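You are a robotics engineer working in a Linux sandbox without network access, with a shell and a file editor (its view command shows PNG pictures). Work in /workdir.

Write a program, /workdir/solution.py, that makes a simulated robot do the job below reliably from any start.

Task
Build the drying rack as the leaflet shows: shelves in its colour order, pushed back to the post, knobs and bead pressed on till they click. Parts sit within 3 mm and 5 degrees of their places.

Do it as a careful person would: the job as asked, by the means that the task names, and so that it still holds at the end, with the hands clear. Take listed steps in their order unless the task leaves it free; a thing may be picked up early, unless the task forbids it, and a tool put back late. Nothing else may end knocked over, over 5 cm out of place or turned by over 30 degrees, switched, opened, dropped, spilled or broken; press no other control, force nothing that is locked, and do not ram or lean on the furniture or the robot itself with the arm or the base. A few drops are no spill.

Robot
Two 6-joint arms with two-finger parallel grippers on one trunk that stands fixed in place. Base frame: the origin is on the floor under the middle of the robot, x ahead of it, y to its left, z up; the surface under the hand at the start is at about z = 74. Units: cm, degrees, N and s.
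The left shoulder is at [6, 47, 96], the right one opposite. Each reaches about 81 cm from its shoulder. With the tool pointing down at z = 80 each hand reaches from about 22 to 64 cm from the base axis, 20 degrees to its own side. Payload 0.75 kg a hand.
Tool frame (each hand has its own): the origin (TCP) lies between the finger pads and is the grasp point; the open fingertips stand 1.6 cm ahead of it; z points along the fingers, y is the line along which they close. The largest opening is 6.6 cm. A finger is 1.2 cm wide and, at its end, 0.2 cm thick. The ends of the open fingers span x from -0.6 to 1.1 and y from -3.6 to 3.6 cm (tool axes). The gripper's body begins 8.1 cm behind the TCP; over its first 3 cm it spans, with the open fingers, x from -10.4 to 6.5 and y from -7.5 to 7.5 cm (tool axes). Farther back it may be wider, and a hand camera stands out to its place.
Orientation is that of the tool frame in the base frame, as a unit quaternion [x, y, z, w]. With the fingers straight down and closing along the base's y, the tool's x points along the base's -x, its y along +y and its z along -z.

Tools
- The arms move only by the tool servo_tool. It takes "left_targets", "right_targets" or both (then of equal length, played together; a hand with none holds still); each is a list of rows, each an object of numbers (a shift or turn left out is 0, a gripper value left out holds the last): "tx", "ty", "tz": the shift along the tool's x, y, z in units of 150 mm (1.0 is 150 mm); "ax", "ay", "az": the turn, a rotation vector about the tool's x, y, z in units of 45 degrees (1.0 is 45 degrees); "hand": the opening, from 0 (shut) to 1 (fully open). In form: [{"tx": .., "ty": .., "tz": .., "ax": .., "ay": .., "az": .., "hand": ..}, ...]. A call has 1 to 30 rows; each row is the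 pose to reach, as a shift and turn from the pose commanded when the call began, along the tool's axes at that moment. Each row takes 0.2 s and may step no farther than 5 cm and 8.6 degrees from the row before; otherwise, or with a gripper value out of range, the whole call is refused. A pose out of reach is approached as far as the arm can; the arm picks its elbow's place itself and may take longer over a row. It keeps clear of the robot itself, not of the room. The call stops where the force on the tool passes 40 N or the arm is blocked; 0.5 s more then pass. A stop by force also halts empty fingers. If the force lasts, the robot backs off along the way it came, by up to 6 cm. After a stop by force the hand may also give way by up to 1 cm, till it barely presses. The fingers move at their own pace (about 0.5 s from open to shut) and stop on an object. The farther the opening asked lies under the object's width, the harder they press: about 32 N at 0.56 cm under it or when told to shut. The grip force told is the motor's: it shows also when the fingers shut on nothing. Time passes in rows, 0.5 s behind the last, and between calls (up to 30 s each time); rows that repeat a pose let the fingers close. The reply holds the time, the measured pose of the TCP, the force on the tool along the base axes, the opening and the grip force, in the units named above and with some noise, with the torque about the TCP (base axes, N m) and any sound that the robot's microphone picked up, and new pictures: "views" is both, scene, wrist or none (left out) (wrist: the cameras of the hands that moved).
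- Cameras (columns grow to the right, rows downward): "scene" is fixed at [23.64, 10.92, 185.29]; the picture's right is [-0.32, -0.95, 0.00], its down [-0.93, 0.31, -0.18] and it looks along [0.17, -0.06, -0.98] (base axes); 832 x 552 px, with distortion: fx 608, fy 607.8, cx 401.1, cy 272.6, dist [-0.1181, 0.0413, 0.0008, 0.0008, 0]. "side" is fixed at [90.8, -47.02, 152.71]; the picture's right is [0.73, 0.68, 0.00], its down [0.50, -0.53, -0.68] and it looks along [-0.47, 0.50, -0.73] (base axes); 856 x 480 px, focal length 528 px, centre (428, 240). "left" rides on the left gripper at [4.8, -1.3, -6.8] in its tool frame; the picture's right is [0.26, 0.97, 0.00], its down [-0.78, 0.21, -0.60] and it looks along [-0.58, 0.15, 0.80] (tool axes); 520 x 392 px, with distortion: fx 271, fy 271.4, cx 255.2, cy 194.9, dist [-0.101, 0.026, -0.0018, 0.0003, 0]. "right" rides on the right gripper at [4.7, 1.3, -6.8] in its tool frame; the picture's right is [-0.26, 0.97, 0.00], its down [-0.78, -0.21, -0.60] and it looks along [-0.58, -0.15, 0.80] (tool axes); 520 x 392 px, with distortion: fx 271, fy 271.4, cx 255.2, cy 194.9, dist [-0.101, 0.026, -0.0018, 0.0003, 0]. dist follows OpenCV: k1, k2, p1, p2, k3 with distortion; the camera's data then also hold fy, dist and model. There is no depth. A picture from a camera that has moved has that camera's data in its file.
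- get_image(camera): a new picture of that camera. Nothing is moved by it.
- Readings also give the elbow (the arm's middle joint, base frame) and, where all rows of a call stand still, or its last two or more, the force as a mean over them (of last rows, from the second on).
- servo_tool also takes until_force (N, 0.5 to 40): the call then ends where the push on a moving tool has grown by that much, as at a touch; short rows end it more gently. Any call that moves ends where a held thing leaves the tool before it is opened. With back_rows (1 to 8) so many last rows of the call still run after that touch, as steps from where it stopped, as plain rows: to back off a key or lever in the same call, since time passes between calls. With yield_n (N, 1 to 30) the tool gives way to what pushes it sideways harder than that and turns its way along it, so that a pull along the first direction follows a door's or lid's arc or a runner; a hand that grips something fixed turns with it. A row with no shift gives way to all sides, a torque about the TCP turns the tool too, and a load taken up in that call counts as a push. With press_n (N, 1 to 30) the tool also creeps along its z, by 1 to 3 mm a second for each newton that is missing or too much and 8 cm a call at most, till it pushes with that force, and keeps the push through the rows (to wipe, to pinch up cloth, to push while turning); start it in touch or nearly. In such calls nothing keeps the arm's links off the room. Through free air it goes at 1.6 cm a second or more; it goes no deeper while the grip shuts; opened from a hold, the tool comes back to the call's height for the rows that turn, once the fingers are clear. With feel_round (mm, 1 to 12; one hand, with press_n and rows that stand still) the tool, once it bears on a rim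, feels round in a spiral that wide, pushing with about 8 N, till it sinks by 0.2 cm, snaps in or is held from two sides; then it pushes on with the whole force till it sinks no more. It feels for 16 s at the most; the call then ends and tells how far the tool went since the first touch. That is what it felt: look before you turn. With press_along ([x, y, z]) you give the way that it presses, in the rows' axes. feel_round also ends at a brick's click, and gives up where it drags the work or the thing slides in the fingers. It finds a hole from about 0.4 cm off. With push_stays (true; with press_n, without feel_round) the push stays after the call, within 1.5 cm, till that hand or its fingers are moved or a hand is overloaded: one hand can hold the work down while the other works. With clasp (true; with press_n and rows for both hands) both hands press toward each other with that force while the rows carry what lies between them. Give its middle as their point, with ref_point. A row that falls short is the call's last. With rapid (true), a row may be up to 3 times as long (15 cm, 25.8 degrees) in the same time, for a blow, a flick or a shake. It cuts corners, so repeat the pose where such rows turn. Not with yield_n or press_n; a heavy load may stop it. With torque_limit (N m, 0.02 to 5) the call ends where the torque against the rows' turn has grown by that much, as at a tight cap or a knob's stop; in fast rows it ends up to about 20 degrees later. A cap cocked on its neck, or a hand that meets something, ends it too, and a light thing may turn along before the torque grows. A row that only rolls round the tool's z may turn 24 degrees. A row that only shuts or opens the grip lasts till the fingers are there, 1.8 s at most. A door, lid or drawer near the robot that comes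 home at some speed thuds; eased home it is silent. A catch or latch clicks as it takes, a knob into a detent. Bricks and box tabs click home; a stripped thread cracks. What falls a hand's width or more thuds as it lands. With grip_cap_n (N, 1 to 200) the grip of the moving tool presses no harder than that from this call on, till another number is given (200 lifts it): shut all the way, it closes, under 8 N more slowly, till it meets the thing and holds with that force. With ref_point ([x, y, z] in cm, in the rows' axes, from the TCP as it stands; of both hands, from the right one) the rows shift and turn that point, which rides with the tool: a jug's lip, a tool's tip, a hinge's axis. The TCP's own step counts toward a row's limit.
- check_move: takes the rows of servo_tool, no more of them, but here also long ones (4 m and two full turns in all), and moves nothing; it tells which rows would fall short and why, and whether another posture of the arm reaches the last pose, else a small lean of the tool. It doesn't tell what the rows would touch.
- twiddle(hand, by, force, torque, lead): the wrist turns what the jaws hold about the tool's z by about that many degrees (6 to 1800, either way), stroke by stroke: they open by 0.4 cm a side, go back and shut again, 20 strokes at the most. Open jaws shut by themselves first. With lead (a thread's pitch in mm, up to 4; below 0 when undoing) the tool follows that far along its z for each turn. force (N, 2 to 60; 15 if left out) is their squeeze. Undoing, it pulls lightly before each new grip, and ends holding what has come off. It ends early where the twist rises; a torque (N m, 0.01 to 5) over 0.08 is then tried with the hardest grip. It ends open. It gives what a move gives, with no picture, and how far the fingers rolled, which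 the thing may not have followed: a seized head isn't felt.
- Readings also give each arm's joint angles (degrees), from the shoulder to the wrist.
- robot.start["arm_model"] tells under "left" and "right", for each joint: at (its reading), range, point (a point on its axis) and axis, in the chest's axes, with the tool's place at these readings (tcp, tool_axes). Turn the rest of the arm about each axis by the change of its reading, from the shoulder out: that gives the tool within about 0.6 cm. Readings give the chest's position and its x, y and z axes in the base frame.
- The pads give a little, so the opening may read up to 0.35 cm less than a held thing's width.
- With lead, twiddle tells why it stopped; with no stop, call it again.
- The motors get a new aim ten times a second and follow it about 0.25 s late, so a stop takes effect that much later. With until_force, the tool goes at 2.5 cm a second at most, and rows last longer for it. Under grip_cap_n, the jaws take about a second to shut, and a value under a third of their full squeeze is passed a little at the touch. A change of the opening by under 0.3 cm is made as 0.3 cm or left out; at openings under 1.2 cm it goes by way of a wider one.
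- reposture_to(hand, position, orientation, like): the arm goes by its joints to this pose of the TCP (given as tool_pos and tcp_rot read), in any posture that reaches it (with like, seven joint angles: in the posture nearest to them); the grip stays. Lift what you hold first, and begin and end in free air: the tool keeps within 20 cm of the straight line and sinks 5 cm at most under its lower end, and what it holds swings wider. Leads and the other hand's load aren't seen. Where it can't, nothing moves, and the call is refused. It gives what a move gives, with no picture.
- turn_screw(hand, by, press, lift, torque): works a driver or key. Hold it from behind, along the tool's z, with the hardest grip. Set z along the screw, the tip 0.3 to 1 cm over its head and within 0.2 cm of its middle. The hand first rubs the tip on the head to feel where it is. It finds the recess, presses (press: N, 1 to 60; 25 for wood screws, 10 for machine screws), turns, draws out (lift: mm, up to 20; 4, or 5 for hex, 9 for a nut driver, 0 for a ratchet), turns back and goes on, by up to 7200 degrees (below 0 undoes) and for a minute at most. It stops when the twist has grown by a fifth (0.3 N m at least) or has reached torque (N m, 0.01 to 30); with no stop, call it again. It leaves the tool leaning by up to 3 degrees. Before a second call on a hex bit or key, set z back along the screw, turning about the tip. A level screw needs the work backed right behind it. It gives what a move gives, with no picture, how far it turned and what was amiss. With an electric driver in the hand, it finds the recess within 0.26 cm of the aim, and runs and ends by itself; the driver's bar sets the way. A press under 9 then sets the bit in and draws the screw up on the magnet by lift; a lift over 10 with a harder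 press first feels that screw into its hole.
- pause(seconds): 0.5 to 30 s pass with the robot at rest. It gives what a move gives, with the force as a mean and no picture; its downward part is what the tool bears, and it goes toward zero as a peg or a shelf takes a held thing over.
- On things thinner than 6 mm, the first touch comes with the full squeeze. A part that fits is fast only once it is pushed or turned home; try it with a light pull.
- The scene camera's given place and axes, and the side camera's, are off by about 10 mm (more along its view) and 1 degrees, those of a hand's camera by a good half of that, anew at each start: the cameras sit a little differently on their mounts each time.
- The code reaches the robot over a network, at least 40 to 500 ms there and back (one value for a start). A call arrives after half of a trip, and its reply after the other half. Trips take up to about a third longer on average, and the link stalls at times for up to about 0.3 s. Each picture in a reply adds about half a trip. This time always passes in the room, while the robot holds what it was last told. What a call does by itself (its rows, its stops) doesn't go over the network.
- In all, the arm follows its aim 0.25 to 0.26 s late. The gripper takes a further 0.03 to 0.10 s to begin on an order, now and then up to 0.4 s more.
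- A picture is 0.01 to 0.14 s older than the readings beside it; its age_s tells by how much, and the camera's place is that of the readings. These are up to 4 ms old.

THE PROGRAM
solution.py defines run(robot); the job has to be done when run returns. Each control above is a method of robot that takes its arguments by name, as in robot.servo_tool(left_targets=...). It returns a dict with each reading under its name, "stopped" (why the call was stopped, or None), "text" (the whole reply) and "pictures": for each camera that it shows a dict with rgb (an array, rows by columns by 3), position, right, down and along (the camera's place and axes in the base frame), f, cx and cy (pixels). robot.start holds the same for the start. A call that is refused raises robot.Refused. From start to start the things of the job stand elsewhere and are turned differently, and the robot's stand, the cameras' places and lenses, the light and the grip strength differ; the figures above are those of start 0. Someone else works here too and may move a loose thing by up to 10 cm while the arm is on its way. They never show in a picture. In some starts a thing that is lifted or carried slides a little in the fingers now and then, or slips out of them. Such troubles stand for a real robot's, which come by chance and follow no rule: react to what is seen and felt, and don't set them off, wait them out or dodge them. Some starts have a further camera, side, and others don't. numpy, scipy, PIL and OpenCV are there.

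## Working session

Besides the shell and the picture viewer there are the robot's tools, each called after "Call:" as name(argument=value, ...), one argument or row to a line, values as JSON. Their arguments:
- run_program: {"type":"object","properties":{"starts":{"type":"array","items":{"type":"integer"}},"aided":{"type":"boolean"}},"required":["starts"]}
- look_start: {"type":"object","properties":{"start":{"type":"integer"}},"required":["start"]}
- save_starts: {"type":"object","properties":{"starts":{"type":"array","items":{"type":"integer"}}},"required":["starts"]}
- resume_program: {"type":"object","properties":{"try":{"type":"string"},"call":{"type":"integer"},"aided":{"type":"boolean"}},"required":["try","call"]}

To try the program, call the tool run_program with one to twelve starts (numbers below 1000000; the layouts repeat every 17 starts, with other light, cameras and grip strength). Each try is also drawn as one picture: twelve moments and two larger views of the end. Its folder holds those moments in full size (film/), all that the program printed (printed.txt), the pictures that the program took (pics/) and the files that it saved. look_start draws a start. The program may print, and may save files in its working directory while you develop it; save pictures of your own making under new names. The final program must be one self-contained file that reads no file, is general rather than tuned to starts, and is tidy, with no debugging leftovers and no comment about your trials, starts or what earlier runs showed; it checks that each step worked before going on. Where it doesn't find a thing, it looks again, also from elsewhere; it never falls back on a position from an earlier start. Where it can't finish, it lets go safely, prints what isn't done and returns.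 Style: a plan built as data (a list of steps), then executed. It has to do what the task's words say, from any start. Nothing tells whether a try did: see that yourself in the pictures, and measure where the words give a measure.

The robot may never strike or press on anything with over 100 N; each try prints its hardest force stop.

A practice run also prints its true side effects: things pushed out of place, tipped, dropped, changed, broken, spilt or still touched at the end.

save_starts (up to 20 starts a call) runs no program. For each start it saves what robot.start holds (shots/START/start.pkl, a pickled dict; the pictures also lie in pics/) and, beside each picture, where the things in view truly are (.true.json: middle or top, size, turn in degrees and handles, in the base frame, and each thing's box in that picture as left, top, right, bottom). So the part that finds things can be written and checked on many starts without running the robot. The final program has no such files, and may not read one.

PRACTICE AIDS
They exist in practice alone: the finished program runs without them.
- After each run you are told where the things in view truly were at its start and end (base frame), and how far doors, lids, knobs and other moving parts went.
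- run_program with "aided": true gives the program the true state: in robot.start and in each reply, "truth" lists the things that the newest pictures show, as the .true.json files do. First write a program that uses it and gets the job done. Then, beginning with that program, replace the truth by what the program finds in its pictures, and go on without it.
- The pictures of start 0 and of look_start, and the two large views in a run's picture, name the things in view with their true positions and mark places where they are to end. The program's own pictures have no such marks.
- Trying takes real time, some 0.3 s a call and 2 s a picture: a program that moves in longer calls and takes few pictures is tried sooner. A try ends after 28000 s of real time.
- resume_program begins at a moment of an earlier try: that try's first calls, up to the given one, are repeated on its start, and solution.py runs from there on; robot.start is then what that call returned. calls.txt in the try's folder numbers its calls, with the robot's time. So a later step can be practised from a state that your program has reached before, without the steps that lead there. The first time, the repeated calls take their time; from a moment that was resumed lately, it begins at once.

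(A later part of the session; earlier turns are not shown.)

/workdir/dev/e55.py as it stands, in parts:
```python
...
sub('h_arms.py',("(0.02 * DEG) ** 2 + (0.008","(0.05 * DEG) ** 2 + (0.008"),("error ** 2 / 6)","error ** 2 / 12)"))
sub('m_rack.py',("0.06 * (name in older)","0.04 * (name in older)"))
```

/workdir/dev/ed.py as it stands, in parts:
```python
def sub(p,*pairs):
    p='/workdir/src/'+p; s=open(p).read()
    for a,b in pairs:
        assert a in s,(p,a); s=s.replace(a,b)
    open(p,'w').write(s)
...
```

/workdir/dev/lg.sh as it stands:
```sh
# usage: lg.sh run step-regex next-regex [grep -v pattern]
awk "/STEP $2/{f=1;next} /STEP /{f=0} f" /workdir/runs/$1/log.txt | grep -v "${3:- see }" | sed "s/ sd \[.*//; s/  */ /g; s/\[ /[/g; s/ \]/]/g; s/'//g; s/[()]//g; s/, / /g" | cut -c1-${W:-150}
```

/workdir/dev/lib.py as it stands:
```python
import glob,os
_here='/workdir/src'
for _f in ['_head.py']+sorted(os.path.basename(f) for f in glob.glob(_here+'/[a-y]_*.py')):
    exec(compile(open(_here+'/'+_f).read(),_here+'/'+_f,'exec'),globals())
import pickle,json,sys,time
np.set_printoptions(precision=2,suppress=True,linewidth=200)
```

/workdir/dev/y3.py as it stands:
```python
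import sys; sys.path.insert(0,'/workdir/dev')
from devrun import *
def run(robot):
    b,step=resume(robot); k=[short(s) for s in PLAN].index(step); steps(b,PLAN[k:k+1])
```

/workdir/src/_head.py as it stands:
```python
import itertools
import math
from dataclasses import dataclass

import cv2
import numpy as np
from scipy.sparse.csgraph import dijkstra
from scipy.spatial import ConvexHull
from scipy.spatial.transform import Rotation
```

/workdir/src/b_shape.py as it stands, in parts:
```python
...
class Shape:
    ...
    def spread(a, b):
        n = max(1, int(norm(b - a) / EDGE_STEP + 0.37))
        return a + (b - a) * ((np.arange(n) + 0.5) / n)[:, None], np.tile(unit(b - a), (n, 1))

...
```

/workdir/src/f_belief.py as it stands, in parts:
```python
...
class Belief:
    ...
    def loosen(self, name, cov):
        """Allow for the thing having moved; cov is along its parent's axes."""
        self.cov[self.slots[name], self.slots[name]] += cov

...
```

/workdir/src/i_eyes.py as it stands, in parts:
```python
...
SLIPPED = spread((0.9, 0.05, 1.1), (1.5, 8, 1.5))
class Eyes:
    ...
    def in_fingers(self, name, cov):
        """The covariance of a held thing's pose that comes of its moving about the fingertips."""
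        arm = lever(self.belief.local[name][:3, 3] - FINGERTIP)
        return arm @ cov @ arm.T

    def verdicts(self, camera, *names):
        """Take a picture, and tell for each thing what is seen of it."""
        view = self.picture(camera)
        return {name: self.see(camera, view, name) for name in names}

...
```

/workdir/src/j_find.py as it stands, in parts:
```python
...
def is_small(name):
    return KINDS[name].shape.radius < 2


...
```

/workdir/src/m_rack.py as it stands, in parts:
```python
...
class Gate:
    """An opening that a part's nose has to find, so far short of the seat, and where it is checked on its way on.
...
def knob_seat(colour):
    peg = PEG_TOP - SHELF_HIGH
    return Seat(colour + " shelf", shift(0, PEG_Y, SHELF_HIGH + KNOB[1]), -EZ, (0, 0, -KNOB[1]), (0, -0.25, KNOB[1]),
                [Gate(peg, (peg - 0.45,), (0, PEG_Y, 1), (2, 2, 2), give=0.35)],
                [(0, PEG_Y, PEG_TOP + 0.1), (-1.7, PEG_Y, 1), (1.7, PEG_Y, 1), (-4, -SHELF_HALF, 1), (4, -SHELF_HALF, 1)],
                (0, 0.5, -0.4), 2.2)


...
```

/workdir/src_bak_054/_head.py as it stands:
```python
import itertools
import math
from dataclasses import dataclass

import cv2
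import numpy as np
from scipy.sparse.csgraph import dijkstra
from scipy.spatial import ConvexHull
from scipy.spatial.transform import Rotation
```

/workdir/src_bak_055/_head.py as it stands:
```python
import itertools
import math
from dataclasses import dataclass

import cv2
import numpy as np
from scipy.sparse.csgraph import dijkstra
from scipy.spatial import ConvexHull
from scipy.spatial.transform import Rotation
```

```bash
cd /workdir && grep -n "SLIPPED" src/*.py; sed -n 125,167p src/j_find.py; cat src/k_hands.py
```

```text
src/i_eyes.py:5:SLIPPED = spread((0.9, 0.05, 1.1), (1.5, 8, 1.5))
src/i_eyes.py:89:        slack = self.in_fingers(name, SLIPPED) if held else self.slack.get(name, SHIFTED)
src/n_job.py:65:        belief.loosen(name, self.eyes.in_fingers(name, SLIPPED * 2))


def clutter_in(view, camera):
    """The middles of the squares of the table, 4 cm wide, that something with a colour and a pattern of its own covers."""
    plan = plan_of(view, camera, TABLE + 4)
    seen, tints = plan.rgb.any(2), tint(plan.image)
    bare = np.median(tints[seen & (alike(plan.image, "table") > 0.3)], axis=0)
    other = cv2.blur(((np.linalg.norm(tints - bare, axis=2) > 0.11) & seen).astype(np.float32), (20, 20))
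    pattern = cv2.blur(plan.edge_map(1).max(0), (30, 30))
    rows, columns = np.nonzero(((other > 0.5) & (pattern > 0.2))[10::20, 10::20])
    return np.c_[SQUARES[10::20, 10::20][rows, columns], np.full(len(rows), TABLE + 4)]


def overlap(view, name, T):
    """How well a small part's outline covers the patch of its colour, from 0 to 1; T is its pose in the camera's frame."""
    corners = view.project(apply(T, KINDS[name].shape.corners))
    hull = ConvexHull(corners).equations
    grid = corners.mean(0) + np.dstack(np.mgrid[-20:21, -20:21]) * np.ptp(corners, axis=0).max() / 24
    inside = (grid @ hull[:, :2].T + hull[:, 2]).max(-1) < 0
    near = np.minimum(2 * alike(sample(view.image, grid), name), 1)
    return (near * inside).sum() / np.maximum(near, inside).sum()


def tongue_shows(view, name, T):
    """How well a shelf's tongue shows its colour, from 0 to 1; the rest of it looks alike either way round."""
    P = apply(T, [[(x, y, SHELF_HIGH) for x in (-1.0, 1.0)] for y in np.arange(-9.5, -6, 1.0)])
    return np.mean(np.minimum(2 * alike(sample(view.image, view.project(P)), name), 1) * view.shows(P))


def kit_shows(view, name, T):
    """How well the parts that are laid out on a board show in their holders, from 0 to 1."""
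    fits = [fit_shape(view, KINDS[part].shape, T @ place, spread(0.3, 1.5)) for part, (board, place) in HOLDERS.items()
            if board == name and not is_small(part)]
    return np.mean([match.support if match else 0 for match in fits])


def hole_shows(view, name, T):
    """Whether the end of a round part that faces the camera has a hole."""
    out = circle(1.0)[0]
    face = EZ * KINDS[name].shape.corners[:, 2].max() * np.sign(inv(T)[2, 3])
    core, ring = [sample(view.image, view.project(apply(T, face + out * r))[None])[0].sum(1) for r in (0.2, 0.68)]
    trace("hole", view, name, T, np.percentile(core, 30) / np.median(ring))
    return np.percentile(core, 30) < 0.7 * np.median(ring)
# ------------------------------------------------------- taking and carrying

REST = np.array([30, -18, 112, 0, 80, 0]) * DEG
ASIDE = np.array([88, -16, 112, 0, 80, 0]) * DEG
HOVER = 5.5
SPARE = 1.3
LIFT = 3.0
AWKWARD = 5.0
STRADDLE = {"base": OPEN, "rod": 0.9, "bead": 0.9}
UNSEEN = Boxes.of((26, 60, -80, 80, TABLE, 96), (60, 100, -45, 45, TABLE, 101))
FLAT = spread((50, 50, 0.03), (0.1, 0.1, 500))


@dataclass
class Hold:
    """How a thing is taken: by which hand and grip, turned how where it lies and where it goes.

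    The trim makes up for how far the arm has been seen to land beside its aim with it.
    """
    name: str
    hand: str
    grip: Grip
    take: np.ndarray
    put: np.ndarray
    origin: np.ndarray = None
    trim: tuple = (0.0, 0.0, 0.0)

    def swing(self, T):
        """How far the thing has swung between the pads, if that is its pose in the tool's frame."""
        return rotvec((T @ self.take @ self.grip.tool)[:3, :3])[1]


def backed(T, cm):
    return T @ shift(z=-cm)


def about_pads(angle):
    """The tool's turn about the line between its pads, about which a held thing can swing."""
    return pose(PADS, about(1, angle)) @ pose(-PADS)


def lifted(T):
    return [T, moved(T, EZ * LIFT)]


def pecks(radius):
    """Where to try an opening: at its middle, then round about."""
    return np.array([(0, 0)] * 2 + [radius * heading(k * 0.8 * np.pi + 9 * radius)[:2] for k in range(5)])


def pokes(way, opening):
    """Poses in which the fingers push at the origin along a way, and their foremost points. Open ones have to be square to it."""
    tools = np.array([frame((0, 0, 0), math.sin(tilt) * heading(swing) - math.cos(tilt) * EZ, flip * heading(swing + np.pi / 2))
                      for tilt in np.r_[0:20:5, 20:61:10] * DEG for flip in (1, -1)
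                      for swing in math.atan2(way[1], way[0]) + np.arange(24) * 15 * DEG])
    tools = tools[(tools[:, :3, 2] @ way > 0.05) & (np.abs(tools[:, :3, 1] @ way) < (0.1 if opening else 0.4))]
    tips = FINGERTIP + np.outer(np.clip(1.5 * tools[:, :3, 0] @ way, -0.49, 0.49), EX)
    tools[:, :3, 3] = -np.einsum("nij,nj->ni", tools[:, :3, :3], tips)
    return tools, tips


class Hands:
    """Moves that any step needs: getting about, looking, taking and letting go."""

    def __init__(self, robot):
        self.belief = Belief()
        self.arms = Arms(robot, self.belief)
        self.eyes = Eyes(robot, self.belief, self.arms)
        self.fixed, self.clutter, self.reserved = [FURNITURE, UNSEEN], Boxes.of(), Boxes.of()
        self.holds, self.latest, self.failed = {}, None, []

    def things(self):
        return [name for name in KINDS if name in self.belief.local]

    def boxes(self, name, origin=None):
        return KINDS[name].boxes.at(self.belief.pose(name, origin))

    def held(self, hand):
        return [name for name in self.things() if self.belief.holder(name) == hand]

    def arm(self, hand):
        return Boxes.join([arm_boxes(hand, self.arms.posture(hand), self.arms.opening[hand])]
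                          + [self.boxes(name) for name in self.held(hand)])

    def space(self, hand, opening, touch=(), without=(), more=(), alone=False):
        """What the arm has to keep clear of; alone leaves out the other arm and what either holds."""
        lying = [n for n in self.things() if not self.belief.holder(n) and n not in (*touch, *without)]
        obstacles = self.fixed + [self.clutter] + [self.boxes(n) for n in lying] + list(more) + ([] if alone else [self.arm(OTHER[hand])])
        load = [] if alone else [self.boxes(n, hand) for n in self.held(hand)]
        return Space(hand, opening, obstacles, [self.boxes(n) for n in touch], Boxes.join(load) if load else None)

    def go(self, hand, q, opening=None):
        """Take the arm to a posture along a clear route."""
        if q is None:
            raise Trouble("out of the %s arm's reach" % hand)
        start = self.arms.posture(hand)
        if joint_way(start, q) < 0.5 and opening is None:
            return
        width = max(self.arms.opening[hand], opening or 0)

        def plan():
            apart = arm_boxes(hand, q, width).room(self.arm(OTHER[hand])).min() > 0.8
            return self.space(hand, width).route(start, q) if apart else None

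        route = plan()
        if route is None and not self.held(OTHER[hand]) and not self.resting(OTHER[hand]):
            self.rest(OTHER[hand])
            route = plan()
        if route is None:
            raise NoWay("no clear way for the %s arm" % hand)
        self.arms.follow(hand, route, opening, 0.8 if self.held(hand) else 1.2)

    def travel(self, hand, goal, opening=None):
        self.go(hand, posture(hand, goal), opening)

    def rest(self, hand, where=REST):
        self.go(hand, where * [-SIDE[hand], 1, 1, 1, 1, 1])

    def resting(self, hand):
        return any(joint_way(self.arms.posture(hand), q * [-SIDE[hand], 1, 1, 1, 1, 1]) < 4 for q in (REST, ASIDE))

    def sweep(self, hand, poses, opening):
        """The room that an arm takes up at some tool poses."""
        postures = [posture(hand, T) for T in poses]
        return Boxes.join([arm_boxes(hand, q, opening) for q in postures if q is not None])

    def make_way(self, hand, poses):
        """Put the other arm to rest if it stands where this one is to work."""
        if not self.held(OTHER[hand]) and self.arm(OTHER[hand]).room(self.sweep(hand, poses, OPEN)).min() < 2.5:
            self.rest(OTHER[hand])

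    def viewpoints(self, hand, points, far, way=None, avoid=(), screens=(), shun=()):
        """Postures from which the hand's camera sees the points, the best first.

        The first points count most; way is the wanted line of sight, and the longer, the more it is wanted.
        The camera is rather not near the places in shun.
        """
        points = np.reshape(points, (-1, 3))
        middle, mount = points.mean(0), self.belief.local[hand + " camera"]
        outward = math.atan2(*(middle - shoulder(hand))[1::-1])
        sight = mount[:3, :3] @ unit([0, -0.3, 1])
        leans = [(0, 0), (20, 180)] + [(tilt, swing) for tilt in (20, 40, 60) for swing in (-50, -25, 0, 25, 50)]
        tilt, swing, roll, cm = np.array([(*lean, roll, cm) for lean in leans for roll in range(0, 360, 20)
                                          for cm in (far, far * 1.25, far * 1.55)]).T
        R = about(2, outward + swing * DEG) @ about(1, np.pi - tilt * DEG) @ about(2, roll * DEG)
        found, good = postures_for(hand, pose(middle - R @ mount[:3, 3] - R @ sight * cm[:, None], R))
        costs = 0.5 * strain(found) + joint_way(self.arms.posture(hand), found) / 60 + (cm / far - 1) * 1.5
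        costs += 0 if way is None else 6 * (norm(way) - R @ sight @ way)
        costs += sum(3 * np.exp(-np.sum((R @ sight - unit(middle - place)) ** 2, 1) / 0.2) for place in shun)
        found, costs = found[good], costs[good]
        if not len(found):
            return []
        room = self.space(hand, OPEN, more=avoid).room(found)
        blocks = Boxes.join([self.boxes(n) for n in self.things() if n not in BOARDS
                             and self.belief.holder(n) is None] + list(screens))
        good = []
        for cost, q, left in zip(costs, found, room):
            if left >= SAFE_GAP:
                T = forward(hand, q)
                eye = apply(T, mount[:3, 3])
                near = points + unit(eye - points) * 0.6
                hidden = Boxes.join([blocks, finger_boxes(OPEN - 1).at(T), finger_boxes(OPEN).at(T)]).hides(eye, near, -0.05)
                seen = apply(inv(T @ mount), points)
                hidden |= (np.abs(seen[:, :2]) > seen[:, 2:] * [0.85, 0.66]).any(1)
                lost = np.average(hidden, weights=1 / (1.0 + np.arange(len(points))))
                if lost < 0.6:
                    good.append((cost + 8 * lost, q))
        return [q for _, q in sorted(good, key=lambda item: item[0])]

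    def watch(self, hand, *wishes):
        """Take an empty hand's camera to one of its viewpoints; False if there is no such place."""
        for q in [] if self.held(hand) else self.viewpoints(hand, *wishes)[:2]:
            try:
                self.go(hand, q, OPEN)
                return True
            except NoWay:
                continue
        return False

    @staticmethod
    def rate(space, tools, wary=False):
        """How much each line of tool poses is disliked, without bound if it cannot be had; it is entered at its first.

        A wary hand, which has to lean as its load swings, wants more room.
        """
        _, across, down = np.moveaxis(tools[..., 0, 2, :3], -1, 0)
        postures, good = line_postures(space.hand, np.concatenate([backed(tools[..., :1, :, :], HOVER * 0.8), tools], -3))
        strains = strain(postures)
        costs = strains[..., 1] + 0.4 * strains.max(-1) + 6 * np.abs(across)
        good = good[..., -1] & (np.abs(across) < 0.5) & (down < -0.4)
        if good.any():
            rooms = space.rooms(postures[good].reshape(-1, 6)).reshape(3, good.sum(), -1).min(2)
            fingers, body = rooms[0], rooms[1:].min(0)
            costs[good] += 2 * np.maximum(0.1 - fingers, 0) + 12 * np.maximum(-fingers, 0)
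            costs[good] += 1.2 * np.maximum(1.6 - body, 0) ** 2 + 4 * wary * np.maximum(0.6 - body, 0)
            good[good] = (fingers > -0.35) & (body > 0)
        return np.where(good, costs, np.inf)

    def options(self, name, path, hands=tuple(SIDE), more=(), without=()):
        """The ways to hold a thing at path[0] and along the other poses: cost and turn by hand and grip."""
        kind, found = KINDS[name], {}
        opening = min(OPEN, max(grip.width for grip in kind.grips) + SPARE)
        tools = np.array(path) @ (np.array(kind.turns) @ np.array([[grip.tool] for grip in kind.grips]))[:, :, None]
        for hand in hands:
            space = self.space(hand, opening, without=[name, *without], more=more, alone=True)
            space.all = Boxes.join([space.all, kind.boxes.at(path[0])])
            for number, costs in enumerate(self.rate(space, tools, name == "post")):
                if np.isfinite(costs.min()):
                    grip = kind.grips[number]
                    shun = sum(1.0 + 1.5 * (hold.grip is grip) for hold in self.failed if (hold.name, hold.hand) == (name, hand))
                    found[hand, number] = costs.min() + grip.cost / 2 + shun / 2, kind.turns[costs.argmin()]
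        return found

    def ground(self, points):
        """The height of the table or board under each point."""
        on = [(np.abs(apply(inv(self.belief.pose(n)), points)[..., :2]) < BOARD_HALF).all(-1)
              for n in BOARDS if n in self.belief.local]
        return TABLE + BOARD * np.any(on, axis=0)

    def spots(self, name):
        """Poses in which the thing can be set down, clear of all else and near to either hand."""
        kind, found = KINDS[name], []
        others = Boxes.join([self.boxes(n)[int(n in BOARDS):].columns(1.2 * self.belief.rides(n, "base"))
                             for n in self.things() if not self.belief.rides(n, name)] + [self.clutter, self.reserved])
        grid = np.array([(x, y, 0) for x in np.arange(30, 58, 2.0) for y in np.arange(-50, 51, 2.0)])
        outline = kind.shape.corners - kind.shape.centre
        for rest in kind.rests:
            spins = len(kind.turns) > 4 and abs(rest[2, 2]) > 0.9
            for R in [turn(EZ, a * DEG) @ rest for a in range(0, 1 if spins else 360, 45)]:
                under = self.ground(grid[:, None] + (outline + unit(outline) * 0.8) @ R[:3, :3].T)
                middle = apply(R, kind.shape.centre) * [1, 1, 0]
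                poses = np.array([moved(R, p - middle + EZ * z) for p, z in zip(grid, under[:, 0])])
                room = kind.boxes.at(poses).room(others).reshape(len(poses), -1).min(1)
                costs = np.linalg.norm(grid - [[(40, 16, 0)], [(40, -16, 0)], [(34, 0, 0)]], axis=2) - 6 * room
                costs[:, (room < 0.8) | (np.ptp(under, axis=1) > 0)] = np.inf
                found += [poses[index] for index in set(costs.argmin(1)) if np.isfinite(costs.min())]
        return found

    def choose(self, name, path, hands=tuple(SIDE), more=()):
        """How to take a thing toward path[0], and where to set it down on the way if one hold will not do."""
        corners = apply(self.belief.pose(name), KINDS[name].shape.corners)
        places = [moved(self.belief.pose(name), EZ * np.clip(np.max(self.ground(corners) - corners[:, 2]), 0, BOARD)), None]
        options = [self.options(name, lifted(places[0])), self.options(name, path, hands, more)]

        def best(i, j):
            return min([(options[i][key][0] + options[j][key][0], key) for key in options[i] if key in options[j]],
                       default=(np.inf, None))

        if best(0, 1)[0] > AWKWARD and options[0] and options[1]:
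            places += self.spots(name)
            options += [self.options(name, lifted(T)) for T in places[2:]]
        stops = shortest_path([[best(i, j)[0] + AWKWARD * 0.7 for j in range(len(places))] for i in range(len(places))])
        if stops is None:
            raise Missing(name, "cannot be taken to its place as it lies")
        hand, number = key = best(0, stops[1])[1]
        take, put = options[0][key][1], options[stops[1]][key][1]
        trace("note", "choice %s %s cost %.1f grip %d stops %d" % (name, hand, best(0, stops[1])[0], number, len(stops)))
        return Hold(name, hand, KINDS[name].grips[number], take, put @ inv(take)), places[stops[1]]

    def pinch(self, hold):
        """Bring the fingers to a thing, by sight, and shut them on it."""
        name, hand, arms, width = hold.name, hold.hand, self.arms, hold.grip.width

        def goal():
            return self.belief.pose(name) @ hold.take @ hold.grip.tool

        self.make_way(hand, [goal(), backed(goal(), HOVER)])
        for _ in range(3):
            before = goal()
            self.travel(hand, backed(before, HOVER * 0.8), OPEN)
            if not self.eyes.look(hand, name):
                raise Missing(name)
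            if gap(before, goal())[0] < 1.2 and gap(before, goal())[1] < 10 * DEG:
                break
        arms.line(hand, backed(goal(), 3.0), 0.9, min(OPEN, width + self.spare(name)))
        arms.line(hand, backed(goal(), 1.7), 0.7, point=FINGERTIP)
        arms.settle(hand, backed(goal(), 1.6), FINGERTIP, goal()[:3, 2], 0.1)
        arms.line(hand, goal(), 0.6, free=False, point=FINGERTIP)
        trace("miss", "take", arms.miss(hand, goal(), FINGERTIP))
        if 0.35 < norm(arms.miss(hand, goal(), FINGERTIP)) < 0.8:
            arms.line(hand, goal(), 0.3, free=False, point=FINGERTIP)
        if norm(arms.miss(hand, goal(), FINGERTIP)) > 0.45:
            arms.line(hand, backed(goal(), HOVER * 0.8), free=False)
            self.belief.loosen(name, SHIFTED / 4)
            raise Trouble("the fingers did not get down to the " + name)
        arms.settle(hand, goal(), FINGERTIP, goal()[:3, 2], 0.12, 1)
        found = arms.grip(hand, 0)
        trace("note", "grip %s %.2f for %.2f, force %s" % (name, found, width, arms.reply[hand + "_gripper_force"]))
        if not width - 0.6 < found < width + 0.3:
            arms.grip(hand, width + self.spare(name))
            arms.line(hand, backed(arms.tool(hand), HOVER * 0.8))
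            raise Missing(name, "is not between the fingers as it should be")

    def take(self, hold):
        """Pinch a thing; from now on it rides with the hand."""
        name, self.latest = hold.name, hold
        self.pinch(hold)
        self.holds[name] = hold
        hold.origin = None if self.belief.parent[name] else self.belief.pose(name)
        self.belief.attach(name, hold.hand)
        self.belief.loosen(name, self.eyes.in_fingers(name, spread((0.03, 0.1, 0.03), (1.0, 0.7, 1.0))))
        self.centre_in_fingers(name, inv(hold.take @ hold.grip.tool))

    @staticmethod
    def spare(name):
        return 0.55 if name == "base" else SPARE

    def centre_in_fingers(self, name, planned):
        """Shut fingers have the thing midway between them, with its faces along theirs."""
        belief = self.belief
        now = belief.local[name]
        rows = lever(FINGERTIP - now[:3, 3])
        d = rows @ offset(now, planned)
        information = np.diag([0, 1 / 0.03 ** 2, 0, 1 / (0.8 * DEG) ** 2, 0, 1 / (0.8 * DEG) ** 2])
        belief.learn(belief.parent[name], name, rows.T @ information @ rows, rows.T @ information @ d)

    def lift(self, hold):
        """Raise a thing clear of where it lay, and see how it sits in the fingers."""
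        height = self.belief.pose(hold.name)[2, 3] + LIFT
        for _ in range(3):
            rise = height - self.belief.pose(hold.name)[2, 3]
            if rise < 0.6:
                break
            self.arms.line(hold.hand, moved(self.arms.tool(hold.hand), EZ * rise), 0.8, free=False)
            self.eyes.look(hold.hand, hold.name)

    def set_down(self, hold, place):
        """Put a held thing down on the table or a board, or into its socket."""
        hand = hold.hand

        def goal(high):
            return moved(place @ hold.put @ inv(self.belief.local[hold.name]), EZ * high)

        def lower(high, aside):
            self.arms.line(hand, moved(goal(high), [*aside, 0]), 0.3, free=False)
            return self.eyes.look(hand, hold.name) and self.arms.tool(hand)[2, 3] < goal(high + 0.4)[2, 3]

        self.make_way(hand, [goal(0), goal(LIFT)])
        self.travel(hand, goal(LIFT))
        socket = SOCKETS.get(hold.name, 0.0) * (place[2, 2] > 0.9)
        for aside in np.r_[pecks(0.15), pecks(0.3)]:
            self.eyes.look(hand, hold.name)
            self.arms.line(hand, moved(goal(socket + 0.8), [*aside, 0]), 0.8)
            if not socket:
                self.arms.line(hand, goal(-0.15), 0.3, free=False)
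            if not socket or (lower(socket - 0.7, aside) and lower(0.1, aside)):
                break
            self.arms.line(hand, goal(LIFT), 0.8, free=False)
        else:
            raise Trouble("the %s does not go into its holder" % hold.name)
        self.let_go(hold)
        self.belief.loosen(hold.name, spread(0.3, 5))
        self.belief.assume(None, hold.name, place @ hold.put, FLAT)
        self.arms.grip(hand, OPEN)
        if not self.eyes.look(hand, hold.name):
            raise Missing(hold.name)

    def move_away(self, name):
        """Lay a thing on a free spot near by."""
        T = self.belief.pose(name)
        taking = self.options(name, lifted(T))
        ways = [(taking[key][0] + cost + gap(T, spot)[0] / 10, key, put, spot) for spot in self.spots(name)
                for key, (cost, put) in self.options(name, lifted(spot)).items() if key in taking]
        if not ways:
            raise Missing(name, "cannot be moved out of the way")
        _, (hand, number), put, spot = min(ways, key=lambda way: way[0])
        take = taking[hand, number][1]
        hold = Hold(name, hand, KINDS[name].grips[number], take, put @ inv(take))
        self.take(hold)
        self.lift(hold)
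        self.set_down(hold, spot)

    def suit(self, hold, path, more=()):
        """Turn a held thing, as it truly sits in the fingers, the best way for a path; False if no way will do."""
        turns = np.array(KINDS[hold.name].turns)
        space = self.space(hold.hand, hold.grip.width + SPARE, more=more, alone=True)
        costs = self.rate(space, np.array(path) @ (turns @ inv(self.belief.local[hold.name]))[:, None], hold.name == "post")
        hold.put = turns[costs.argmin()]
        return np.isfinite(costs.min())

    def put_aside(self, hold):
        """Put a held thing back where it was or into its holder, or else where there is room for it."""
        name = hold.name
        home = self.belief.pose(HOLDERS[name][0]) @ HOLDERS[name][1] if name in HOLDERS else None
        for place in (hold.origin, home, *self.spots(name)):
            if place is not None and self.suit(hold, lifted(place)):
                return self.set_down(hold, place)
        self.rest(hold.hand)
        poses = moved(self.arms.tool(hold.hand), -np.outer(np.arange(0, 30, 0.3), EZ))
        postures, good = line_postures(hold.hand, poses)
        clear = np.logical_and.accumulate(good & (self.space(hold.hand, hold.grip.width).room(postures) > 0))
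        self.arms.line(hold.hand, poses[max(clear.sum() - 1, 0)], 0.8, free=False)
        self.let_go(hold)
        raise Missing(name, "was put down as it hung")

    def touch(self, name, point, way, hands=tuple(SIDE), more=(), depth=0.0):
        """Bring the fingertips along a way to a point of a thing, and so far on; tell the hand and its foremost point."""
        opening = STRADDLE.get(name, 0.0)
        tools, tips = pokes(way, opening)

        def lines(shorts):
            return np.stack([moved(tools, apply(self.belief.pose(name), point) - way * d) for d in shorts], 1)

        riders = [other for other in self.things() if self.belief.rides(other, name)]
        costs = {hand: self.rate(self.space(hand, opening, riders, more=more, alone=True), lines([2.5, 0]))
                 + 0.05 * joint_way(self.arms.posture(hand), postures_for(hand, lines([0])[:, 0])[0])
                 + np.interp(tools[:, :3, 2] @ way, (0, 0.4, 1), (6, 1.2, 0)) for hand in hands if not self.held(hand)}
        hand = min(costs, key=lambda key: costs[key].min(), default=None)
        if not hand or not np.isfinite(costs[hand].min()):
            raise Trouble("no hand can push the " + name)
        best = costs[hand].argmin()
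        start = lines([2.5])[best, 0]
        if len(hands) > 1:
            self.make_way(hand, [start, backed(start, HOVER)])
        self.travel(hand, backed(start, 1.5), OPEN)
        if not self.eyes.look(hand, name):
            raise Missing(name)
        self.arms.grip(hand, opening)
        start, near, end = lines([2.0, 0.7, -depth])[best]
        self.arms.line(hand, start, 0.8)
        self.arms.line(hand, near, 0.6, point=tips[best])
        self.arms.settle(hand, near, tips[best], way, 0.15, 1)
        self.arms.line(hand, end, 0.25, free=False, point=tips[best])
        trace("miss", "poke", self.arms.miss(hand, end, tips[best]))
        return hand, tips[best]

    def draw_back(self, hand, way):
        """Take the fingers away from what they have pushed along a way, and open them."""
        self.arms.line(hand, backed(moved(self.arms.tool(hand), -way * 2.2), 2.0), 0.8, free=False)
        self.arms.grip(hand, OPEN)

    def let_go(self, hold, parent=None):
        """Leave a held thing where it is."""
        del self.holds[hold.name]
        self.belief.attach(hold.name, parent)
        self.belief.loosen(hold.name, spread(0.08, 1.0))
        self.withdraw(hold)

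    def withdraw(self, hold):
        """Open the fingers and draw them back; from the post straight up, past the panels' ears."""
        self.arms.grip(hold.hand, min(OPEN, hold.grip.width + self.spare(hold.name)))
        tool = self.arms.tool(hold.hand)
        away = EZ if hold.name == "post" else -tool[:3, 2]
        self.arms.line(hold.hand, moved(tool, away * HOVER * 0.75), 1.0, free=False)


class NoWay(Trouble):
    """An arm cannot get to where it is wanted."""


class Missing(Trouble):
    """A thing is not where it was thought to be."""

    def __init__(self, name, how="is not where it was"):
        super().__init__("the %s %s" % (name, how))
        self.name = name
```

```bash
cd /workdir/dev && cat > e56.py <<'E'
from ed import *
sub('i_eyes.py',
 ('SLIPPED = spread((0.9, 0.05, 1.1), (1.5, 8, 1.5))\n',''),
 ('''    def verdicts(self, camera, *names):''','''    def slip(self, name):
        """How far a thing may have slid in the fingers, and still be in them."""
        return self.in_fingers(name, spread((0.25, 0.05, 0.3) if is_small(name) else (0.9, 0.05, 1.1), (1.5, 8, 1.5)))

    def verdicts(self, camera, *names):'''),
 ('slack = self.in_fingers(name, SLIPPED) if held','slack = self.slip(name) if held'))
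sub('n_job.py',('belief.loosen(name, self.eyes.in_fingers(name, SLIPPED * 2))','belief.loosen(name, self.eyes.slip(name) * 2)'))
sub('m_rack.py',('[Gate(peg, (peg - 0.45,), ','[Gate(peg, (peg - 0.45, 0.2), '))
E
python e56.py && grep -n "def spread" -A6 ../src/a_geom.py && cat y3.py && sed -n 1,28p devrun.py && sed -n 45,120p devrun.py
```

```text
(no output)
```

```bash
cd /workdir/dev && grep -n "def spread" -A6 ../src/*.py | cut -c1-160; grep -n "def slip" -A3 ../src/i_eyes.py; cat y3.py;  sed -n 45,120p devrun.py | cut -c1-220
```

```text
../src/b_shape.py:87:    def spread(a, b):
../src/b_shape.py-88-        n = max(1, int(norm(b - a) / EDGE_STEP + 0.37))
../src/b_shape.py-89-        return a + (b - a) * ((np.arange(n) + 0.5) / n)[:, None], np.tile(unit(b - a), (n, 1))
../src/b_shape.py-90-
../src/b_shape.py-91-    def is_edge(self, points, tangent):
../src/b_shape.py-92-        """False where a line lies inside the thing or within one of its faces."""
../src/b_shape.py-93-        u = unit(np.cross(tangent, [0.31, 0.53, 0.79]))
--
../src/f_belief.py:4:def spread(cm, degrees):
../src/f_belief.py-5-    """Covariance of a pose from its standard deviations, each one number or three."""
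../src/f_belief.py-6-    return np.diag(np.r_[np.ones(3) * cm, np.ones(3) * degrees * DEG] ** 2)
../src/f_belief.py-7-
../src/f_belief.py-8-
../src/f_belief.py-9-def twice(R):
../src/f_belief.py-10-    return np.kron(np.eye(2), R)
73:    def slip(self, name):
74-        """How far a thing may have slid in the fingers, and still be in them."""
75-        return self.in_fingers(name, spread((0.25, 0.05, 0.3) if is_small(name) else (0.9, 0.05, 1.1), (1.5, 8, 1.5)))
76-
import sys; sys.path.insert(0,'/workdir/dev')
from devrun import *
def run(robot):
    b,step=resume(robot); k=[short(s) for s in PLAN].index(step); steps(b,PLAN[k:k+1])
def start_truth(layout):
    th={}
    for f in glob.glob(f'/workdir/shots/{layout}/pics/*.true.json'):
        for t in json.load(open(f))['things']: th[t['name'],tuple(t['centre'])]=t
    return list(th.values())
def which_layout(start):
    b=[t for t in start['truth'] if t['name']=='rack base'][0]['centre']
    return min(range(17),key=lambda s:norm(np.array([t for t in start_truth(s) if t['name']=='rack base'][0]['centre'])-b))
def colour_of(layout,t):
    st=pickle.load(open(f'/workdir/shots/{layout}/start.pkl','rb')); best=None
    for cam in('scene','side'):
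        p=st['pictures'][cam]; v=View(p)
        for tt in json.load(open(f'/workdir/shots/{layout}/pics/000_{cam}.true.json'))['things']:
            if tt['name']==t['name'] and tt['centre']==t['centre'] and 'box' in tt:
                x0,y0,x1,y1=tt['box']; px=v.rgb[max(y0,0):y1,max(x0,0):x1].reshape(-1,3).astype(float); r,g,b=px.T; s=px.sum(1)+30
                sc={'blue':((b-r)/s>0.2)&(b>g*1.2)&(g>r),'green':((g-r)/s>0.15)&(g>b*1.2),'yellow':((g-b)/s>0.24)&(r>g),'red':((r-g)/s>0.3)}
                for c,m in sc.items():
                    if (c in('blue','yellow'))==(t['centre'][1]>np.mean([u['centre'][1] for u in start_truth(layout) if u['name']=='side panel'])) and len(m) and (best is None or m.mean()>best[0]): best=(m.mean(),c)
    return best[1] if best else '?'
def true_poses(layout):
    out={}; T=start_truth(layout); pans=sorted([t for t in T if t['name']=='side panel'],key=lambda t:-t['centre'][1])
    for t,nm,sg in zip(pans,('left','right'),(1,-1)):
        yaw=(t['yaw']-(0 if sg>0 else 180))*DEG; P=flat(*t['centre'][:2],74.6+TENON,yaw)@shift(-0.4*sg,0,0); out[nm+' panel']=P
        out[nm+' board']=moved(P@shift(12.5*sg,-10,0),EZ*(74-P[2,3]))
    for t in T:
        n=t['name']; c=np.array(t['centre']); yaw=t.get('yaw',0)*DEG
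        if n=='rack base': out['base']=flat(c[0],c[1],76,yaw)
        if n=='stop post': out['post']=flat(c[0],c[1],74.6,0)
        if n=='yoke': out['yoke']=flat(c[0],c[1],76.03,yaw)
        if n=='handle rod': out['rod']=frame(c,out['left board'][:3,0],EZ)@shift(z=-6.42)
        if n=='end bead': out['bead']=frame(c,out['right board'][:3,0],EZ)
        if n=='slatted shelf': out[colour_of(layout,t)+' shelf']=flat(c[0],c[1],c[2]-0.89,yaw)@shift(0,2.28,0)
        if n=='shelf knob': out[colour_of(layout,t)+' knob']=flat(*c,0)@turn(EX,(t['tilt'] if t['tilt']>60 else 0)*DEG)
    for kind in(' shelf',' knob'):
        if '?'+kind in out: out[[c+kind for c in COLOURS if c+kind not in out][0]]=out.pop('?'+kind)
    return out
def init_from_truth(b,layout):
    for n,T in true_poses(layout).items():
        b.belief.put(n,T,spread((0.15,0.15,0.05),(0.3,0.3,1.0)) if 'shelf' not in n and 'knob' not in n else spread(0.2,(3,3,1)))
def save(b,step):
    R=G['robot']; b.arms.robot=b.eyes.robot=None; rep=b.arms.reply; b.arms.reply=None
    pickle.dump(b,open('ck_%03d_%s.pkl'%(R.n,step.replace(' ','_')),'wb')); b.arms.robot=b.eyes.robot=R; b.arms.reply=rep
def begin(robot,n=0):
    G['file']=open('log.txt','w'); G['robot']=Counted(robot,n); return G['robot']
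def load(robot,path):
    n=int(os.path.basename(path)[3:6]); R=begin(robot,n); b=pickle.load(open(path,'rb')); b.arms.robot=b.eyes.robot=R; b.belief.__dict__.setdefault("seen_from",{}); b.eyes.__dict__.setdefault("details",{}); b.eyes.__dict
def finish():
    pickle.dump(CALLS,open('calls.pkl','wb'))
SHORT={'look over the table':'survey','read the leaflet':'leaflet','set the base straight':'base','press the bead on':'bead','push the base back':'push','make room for the shelves':'room','take the hands away':'end'}
for i,c in enumerate(COLOURS): SHORT['check the rack up to shelf %d'%(i+1)]='check%d'%(i+1); SHORT['slide shelf %d in'%(i+1)]=c+' shelf'; SHORT['press knob %d on'%(i+1)]=c+' knob'
def short(step): return SHORT.get(step.text,step.text.replace('fit the ',''))
def steps(b,plan):
    try:
        for step in plan:
            save(b,short(step)); log('STEP',short(step))
            if b.perform(step): log('GIVE UP'); b.give_up(); print('failed',step.text); break
    except Exception as e:
        log(traceback.format_exc()); print('crashed',step.text,repr(e))
    finish()
def find_ck(start):
    """The newest checkpoint that was saved at the moment this resumed try begins."""
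    best=None
    for f in sorted(glob.glob('/workdir/runs/*/ck_*.pkl')):
        d=os.path.dirname(f); n=int(os.path.basename(f)[3:6])
        if not os.path.exists(d+'/log.txt'): continue
        if d not in G: G[d]={int(l[:4]):float(l[5:12]) for l in open(d+'/log.txt') if l[:4].strip().isdigit() and ' STEP ' in l}
        if abs(G[d].get(n,-9)-start['time'])<3.0:
            b=pickle.load(open(f,'rb'))
            e=sum(norm(b.belief.joints[h]-joints_of(start,h)) for h in SIDE)+abs(G[d][n]-start['time'])*0.001
            if best is None or e<=best[0]+1e-9: best=e,f
    return best[1]
def resume(robot):
    f=find_ck(robot.start); b=load(robot,f); log('from',f); b.__class__=Worker
    for k,v in dict(sites=None,heavy=set(),reserved=Boxes.of(),unexamined=set(),lost=set(),failed=[],engaged=None,latest=None).items(): b.__dict__.setdefault(k,v)
    b.seats=dict(SEATS); b.__dict__.setdefault('misses',{n:[] for n in KINDS}); b.eyes.slack['base']=spread((0.7, 0.7, 0.01), (0.05, 0.05, 7))
    for i,c in enumerate(COLOURS): b.seats[c+' shelf']=shelf_seat(i); b.seats[c+' knob']=knob_seat(c)
```

```bash
cd /workdir && ls runs/055_start167 runs/055_start148 | grep "yellow_knob"; printf "import sys; sys.path.insert(0,'/workdir/dev')\nfrom y3 import run\n" > solution.py; cat dev/mk.py | head -30; head -8 dev/devrun.py | cut -c1-200
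```

```text
ck_640_yellow_knob.pkl
ck_656_yellow_knob.pkl
"""Join the sources and the logging harness into one file."""
import glob,re,ast,sys
parts=[open('/workdir/src/_head.py').read()]+[open(f).read() for f in sorted(glob.glob('/workdir/src/[a-y]_*.py'))]
s="import sys,types,os,pickle,traceback\n__name__='lib'; lib=sys.modules['lib']=types.ModuleType('lib')\n"+'\n\n\n'.join(p.strip('\n') for p in parts)+'\n'
d=open('/workdir/dev/devrun.py').read()
cut=lambda a,b:d[d.index(a):d.index(b)]
s+='\nnp.set_printoptions(precision=2,suppress=True,linewidth=200)\nlib.__dict__.update(globals())\n'+cut('class Counted','lib.trace=trace')+cut('def save(','def load(')+cut('def finish','def find_ck')
s+='def run(robot):\n    steps(Worker(begin(robot)),PLAN%s)\n'%(sys.argv[1] if len(sys.argv)>1 else '')
ast.parse(s); open('/workdir/solution.py','w').write(s); print(len(s.split('\n')),'lines')
"""Development harness: tracing, truth start, checkpoints."""
import lib
from lib import *
import traceback
class Counted:
    def __init__(s,robot,n=0): s.robot=robot; s.n=n; s.start=robot.start; s.Refused=robot.Refused; s.last=robot.start; s.truth={}
    def __getattr__(s,k):
        f=getattr(s.robot,k)
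```

Call:
resume_program(
  try="055_start147",
  call=546,
)

```text
start 147: the program ran to its end; ended at 791 s after 40 calls; force stops 0; side effects: none; picture: runs/056_start147/film.png
truly, at the start (base frame, cm): rack base middle [43.4, 7.0, 75.0], turned 160.0 degrees; side panel middle [49.0, 48.1, 85.4], turned -90.0 degrees; side panel middle [49.0, -34.1, 85.4], turned 90.0 degrees; stop post middle [45.5, 24.5, 82.1], turned -90.0 degrees; yoke middle [51.8, -20.0, 76.0], turned -90.0 degrees; handle rod middle [52.1, 32.9, 76.1], turned 0.0 degrees; slatted shelf middle [32.2, 28.7, 75.5], turned -90.0 degrees; slatted shelf middle [34.2, -38.2, 75.5], turned -3.0 degrees; slatted shelf middle [32.2, 43.3, 75.5], turned -90.0 degrees; slatted shelf middle [32.2, -14.7, 75.5], turned -90.0 degrees; end bead middle [45.2, -10.5, 75.7], turned -180.0 degrees; shelf knob middle [47.4, 38.0, 75.5], turned -103.0 degrees; shelf knob middle [54.0, -7.3, 75.5], turned -46.0 degrees; shelf knob middle [72.5, 32.2, 74.9], turned 45.0 degrees; shelf knob middle [38.9, -25.0, 75.5], turned -81.0 degrees; rack board middle [39.0, 36.0, 75.1], turned -90.0 degrees
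truly, at the end (base frame, cm): rack base middle [45.2, 5.2, 75.0], turned -88.0 degrees; side panel middle [44.2, 10.9, 85.1], turned -88.0 degrees; side panel middle [44.6, -0.5, 85.1], turned 92.0 degrees; stop post middle [50.8, 5.3, 81.7], turned -144.0 degrees; yoke middle [44.4, 5.1, 91.4], turned -88.0 degrees; handle rod middle [44.4, 5.4, 94.1], turned 2.0 degrees; slatted shelf middle [42.1, 5.1, 78.1], turned -88.0 degrees; slatted shelf middle [42.1, 5.1, 81.6], turned -88.0 degrees; slatted shelf middle [32.2, 43.3, 75.5], turned -90.0 degrees; slatted shelf middle [32.2, -14.7, 75.5], turned -90.0 degrees; end bead middle [44.6, -2.8, 94.1], turned -176.0 degrees; shelf knob middle [35.6, 4.8, 79.0], turned 153.0 degrees; shelf knob middle [35.5, 4.8, 82.5], turned -88.0 degrees; shelf knob middle [72.5, 32.2, 74.9], turned 45.0 degrees; shelf knob middle [38.9, -25.0, 75.5], turned -81.0 degrees; rack board middle [39.0, -22.0, 75.1], turned -90.0 degrees
```

```bash
cd /workdir; W=150 bash dev/lg.sh 056_start147 "green knob" | tail -28
```

```text
 548 731.1 note fits [0.9 0.86 0.87 0.87 0.87 0.86 0.85 0.75 0.77 0.77 0.73 0.71 0.63 0.67 0.7 0.7 0.67 0.63 0.7]
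 548 731.1 hole green knob 1.11 slant 0.89
 548 731.1 note lie 0 lead 0.17 slant 0.89
 548 731.1 note choice green knob right cost 0.3 grip 4 stops 2
 556 745.5 miss take [0.1 0.1 -0.03]
 558 747.5 note grip green knob 1.96 for 2.10 force 32.7
 565 768.2 nose 2.69 [0.09 0.1 -0.] [0.72 -0.29 -0.46] [-4.4 -8.2 0.3] lean 0.04
 565 768.2 note peck green knob 1.0 [0. 0.] mouth [0.01 0.03 0.01]
 568 771.6 nose 1.86 [0.06 0.18 0.] [0.15 -0.18 -0.16] [-0.5 -1.6 2.2] lean 0.03
 569 774.0 nose 0.51 [-0.09 -0.06 0.] [-0.2 0.14 0.26] [-0.1 -0.6 3.4] lean 0.03
 571 774.0 nose 0.54 [-0.09 -0.03 0.] [-0.66 0.17 0.29] [-0.1 -0.6 3.4] lean 0.01
 572 776.7 nose 0.17 [-0.03 -0.01 0.] [-0.04 0.32 -0.13] [-0.9 -1.3 1.8] lean 0.01
 574 776.7 nose 0.06 [-0.02 -0.05 0.] [1.32 0.44 -0.12] [-0.9 -1.3 1.8] lean 0.10
 575 778.7 press 2 sunk 0.53 right [-0.28 -0.18 -0.52 -0.6  0.76 -0.13] [-2.5 -7.3 1.6]
 576 780.1 press 4 sunk 0.80 right [-0.12 0.04 -0.27 0.13 0.14 0.09] [-1.2 2.5 6.8]
 577 781.5 press 6 sunk 1.14 right [-0.14 0.1  -0.34 0.59 -0.06 0.29] [-4.0 -5.2 12.1]
 578 783.0 press 8 sunk 1.18 right [-0.12 0.12 -0.04 0.61 -0.29 0.27] [-2.9 2.9 15.2]
 579 784.4 ! servo_tool None {heard: snap}
 579 784.4 press 10 sunk 1.30 right [-0.15 0.1  -0.14 0.64 -0.43 0.86] [-2.1 4.6 16.6]
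 584 789.5 seat green knob [0.03 0.03 -0.05 2.04 0.94 0.24]
 586 789.5 seat green shelf [-0.02 -0.11 -0.07 -0.21 0.23 0.59]
```

Call:
resume_program(
  try="055_start167",
  call=656,
)

```text
start 167: the program ran to its end; ended at 1021 s after 66 calls; force stops 0; side effects: none; picture: runs/057_start167/film.png
truly, at the start (base frame, cm): rack base middle [45.8, -9.8, 75.0], turned 0.0 degrees; side panel middle [49.0, 33.1, 85.4], turned -90.0 degrees; side panel middle [49.0, -49.1, 85.4], turned 90.0 degrees; stop post middle [45.5, 9.5, 82.1], turned -90.0 degrees; yoke middle [51.8, -35.0, 76.0], turned -90.0 degrees; handle rod middle [52.1, 17.9, 76.1], turned 0.0 degrees; slatted shelf middle [32.2, 13.7, 75.5], turned -90.0 degrees; slatted shelf middle [28.8, -41.7, 75.5], turned 175.0 degrees; slatted shelf middle [34.6, 35.9, 75.6], turned -16.0 degrees; slatted shelf middle [29.1, -18.8, 75.4], turned -179.0 degrees; end bead middle [45.2, -25.5, 75.7], turned -180.0 degrees; shelf knob middle [66.1, 19.4, 74.9], turned 2.0 degrees; shelf knob middle [39.7, -29.3, 75.5], turned 130.0 degrees; shelf knob middle [71.7, 21.1, 74.9], turned 60.0 degrees; shelf knob middle [40.8, -53.1, 74.9], turned -37.0 degrees; yellow t-shirt middle [54.0, 52.0, 77.2], its own corners (two of the hem, then the upper outer ends) [[54.5, 44.1, 74.1], [53.7, 51.3, 74.1], [63.9, 56.9, 74.1], [46.4, 46.6, 74.1]], the middle of its top edge [56.3, 60.4, 74.5], 20% lying open
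truly, at the end (base frame, cm): rack base middle [46.9, -6.4, 75.0], turned -114.0 degrees; side panel middle [48.5, -0.8, 85.1], turned -114.0 degrees; side panel middle [43.9, -11.3, 85.1], turned 67.0 degrees; stop post middle [52.2, -8.7, 81.7], turned -10.0 degrees; yoke middle [46.2, -6.1, 91.4], turned 67.0 degrees; handle rod middle [46.3, -5.9, 94.1], turned 157.0 degrees; slatted shelf middle [44.1, -5.2, 78.1], turned -113.0 degrees; slatted shelf middle [44.4, -5.2, 81.6], turned -114.0 degrees; slatted shelf middle [44.2, -5.1, 85.1], turned -114.0 degrees; slatted shelf middle [29.1, -18.8, 75.4], turned -179.0 degrees; end bead middle [43.0, -13.4, 94.1], turned -24.0 degrees; shelf knob middle [38.2, -2.6, 79.0], turned 9.0 degrees; shelf knob middle [38.4, -2.5, 82.5], turned 153.0 degrees; shelf knob middle [38.3, -2.4, 86.0], turned 96.0 degrees; shelf knob middle [40.8, -53.1, 74.9], turned -37.0 degrees; rack board middle [39.0, 21.1, 75.1], turned -90.0 degrees
```

```bash
cd /workdir; W=150 bash dev/lg.sh 057_start167 "yellow knob" | tail -42
```

```text
 658 929.0 note fits [0.87 0.82 0.82 0.83 0.83 0.76 0.75 0.67 0.64 0.63 0.66 0.72 0.74 0.74 0.73 0.71 0.64 0.63 0.62]
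 658 929.0 hole yellow knob 1.00 slant 0.93
 658 929.0 note lie 0 lead 0.16 slant 0.93
 658 929.0 note choice yellow knob left cost 2.0 grip 8 stops 2
 664 941.8 miss take [-0.22 0.16 -0.04]
 666 944.2 note grip yellow knob 1.98 for 2.10 force 32.8
 677 964.1 nose 2.82 [-0.13 -0.03 -0.] [0.51 1.64 0.01] [-5.2 11.8 0.9] lean 0.06
 677 964.1 note peck yellow knob 1.0 [0. 0.] mouth [-0.02 0.02 -0.01]
 680 967.7 nose 2.08 [-0.24 0.31 -0.] [0.53 -0.62 0.11] [0.0 -3.7 2.9] lean 0.06
 683 971.3 nose 2.00 [0.07 -0.12 0.] [0.09 0.17 0.1] [0.8 -2.6 3.7] lean 0.05
 684 973.8 nose 0.50 [-0. 0.13 -0.] [-0.07 0.16 0.17] [0.4 -3.7 2.6] lean 0.05
 686 973.8 nose 0.94 [0.09 0.31 -0.] [-7.53 0.34 0.69] [0.4 -3.7 2.6] lean -0.63
 687 978.6 note wiggled
 689 978.6 nose 0.92 [-0.06 0.17 -0.] [-4.13 -1.08 -0.61] [-3.3 11.7 4.0] lean -0.85
 689 978.6 note peck yellow knob 1.0 [0. 0.] mouth [-0.02 0.02 -0.01]
 692 982.6 nose 1.32 [-0.01 -0.12 0.] [10.35 -0.52 0.13] [-2.7 8.3 2.2] lean 0.06
 693 985.2 nose 0.17 [-0.16 -0.22 0.] [-0.11 0.48 -0.07] [-5.3 10.4 1.9] lean 0.06
 695 985.2 nose 0.95 [-0.03 0.06 -0.] [-10.64 0.29 0.02] [-5.3 10.4 1.9] lean -0.87
 696 990.1 note wiggled
 698 990.1 nose 0.27 [-0.05 0.06 -0.] [5.17 0.38 0.23] [-2.8 9.8 1.7] lean -0.37
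 699 992.9 nose 0.04 [-0.03 -0.14 0.] [-0.12 0.17 -0.11] [-3.6 10.1 2.2] lean -0.37
 701 992.9 nose 0.26 [0.02 -0.06 0.] [-3.7 -0.16 -0.36] [-3.6 10.1 2.2] lean -0.68
 702 995.1 press 2 sunk 0.22 left [-0.01 0.01 -0.22 0.01 0.24 -0.01] [-2.0 -0.1 6.4]
 703 996.6 press 4 sunk 0.27 left [-0.05 -0.05 -0.05 -0.09 -0.03 -0.05] [-3.9 1.1 7.6]
 704 998.1 press 6 sunk 0.34 left [-0.04 -0.05 -0.07 0.16 -0.28 -0.31] [-4.9 9.8 9.9]
 705 999.5 press 8 sunk 0.36 left [-0.05 -0.05 -0.03 0.16 -0.28 -0.31] [-2.6 0.4 13.3]
 706 1001.0 ! servo_tool None {heard: snap}
 706 1001.0 press 10 sunk 0.50 left [-0.05 -0.01 -0.16 0.02 -0.29 0.] [-2.2 -1.5 14.3]
 711 1006.3 seat yellow knob [0.02 -0.02 0.01 0.26 0.18 -0.01]
 713 1006.3 seat yellow shelf [-0.07 -0.67 -0.06 -0.04 0.11 -0.76]
 719 1016.9 miss poke [-0.01 -0.09 0.02]
 722 1020.2 seat yellow shelf [-0.06 0.01 -0.05 -0.25 0.27 -0.52]
```

```bash
cd /workdir && python dev/summ.py runs/055_* | cut -c1-260; grep -H " see " runs/055*/log.txt | sed 's/runs.//; s/.log.txt://; s/  */ /g; s/ sd \[.*//' | awk '{for(i=1;i<=NF;i++){if($i=="far")f=$(i+1); if($i=="sur")s=$(i+1); if($i=="sup")p=$(i+1)}; if(s>400 && p>=0.5) print}' | grep -v "start148.*yellow knob" | cut -c5-120 | wc -l
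```

```text
055_start145 bead@233 94s po3 N8 snap; blueS@290 91s gr2
055_start146 post@89 70s pe2 w3; bead@245 99s pe2 w1 po3 N10 snap; blueK@354 110s pe4 w2 po1 N10 snap; greenK@478 146s gr4 N8 snap; check4@766 105s gr2 po2
055_start147 yoke@168 79s w5; bead@304 84s po3 N12 snap; blueS@366 75s gr2; greenK@546 609s po1 N14 T:the green knob is not where it was
055_start148 rod@193 119s pe3 w2 po1; bead@277 113s w1 po3 N16 snap; greenS@449 133s gr3 STOP,T:the move was hindered: stopped in row 6 (right han; yellowK@640 206s gr2 pe5 w1 N12 T:the yellow knob cannot be seen in the fingers,STOP,T:the move was hindered: st
055_start149 bead@258 96s po3 N8 snap
055_start153 RP@65 85s pe3 w4; post@123 76s pe3 w3; yoke@189 75s pe2 w3; bead@306 103s w1 po3 N18 snap; greenS@507 84s gr2; yellowS@624 78s gr2
055_start154 RP@87 125s pe5 w6; bead@305 86s po3 N8 snap; blueS@361 81s gr2; blueK@416 106s po1 N8 T:the blue knob is not where it was,snap; greenS@506 79s gr2; redS@746 81s gr2
055_start155 bead@284 88s po3 N10 snap; blueK@398 86s gr2 N12 snap; redS@693 62s T:the red shelf is not where it was
055_start156 bead@255 91s po3 N18 snap; blueS@318 83s gr2 w1; greenK@485 85s pe3 w2 po1 N8 snap; redS@700 87s gr2 w1
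055_start158 post@82 167s pe8 w8 T:the post does not go in; rod@244 135s pe4 w5 po1; bead@361 96s w2 po3 N14 snap; blueS@426 78s gr2; yellowS@648 74s gr2
055_start159 bead@250 81s po3 N12 snap; blueK@346 96s pe3 w2 po1 N8 snap
055_start167 RP@90 81s pe4 w3; rod@242 87s pe2 w3 po1; bead@317 122s po6 N8 snap; blueS@404 73s gr2; yellowK@656 582s w1 po2 N20 T:the yellow knob is not where it was,T:the yellow knob has not clicked
1
```

```bash
cd /workdir && cp -r src src_bak_058 && cd dev && python mk.py
```

```text
3465 lines
```

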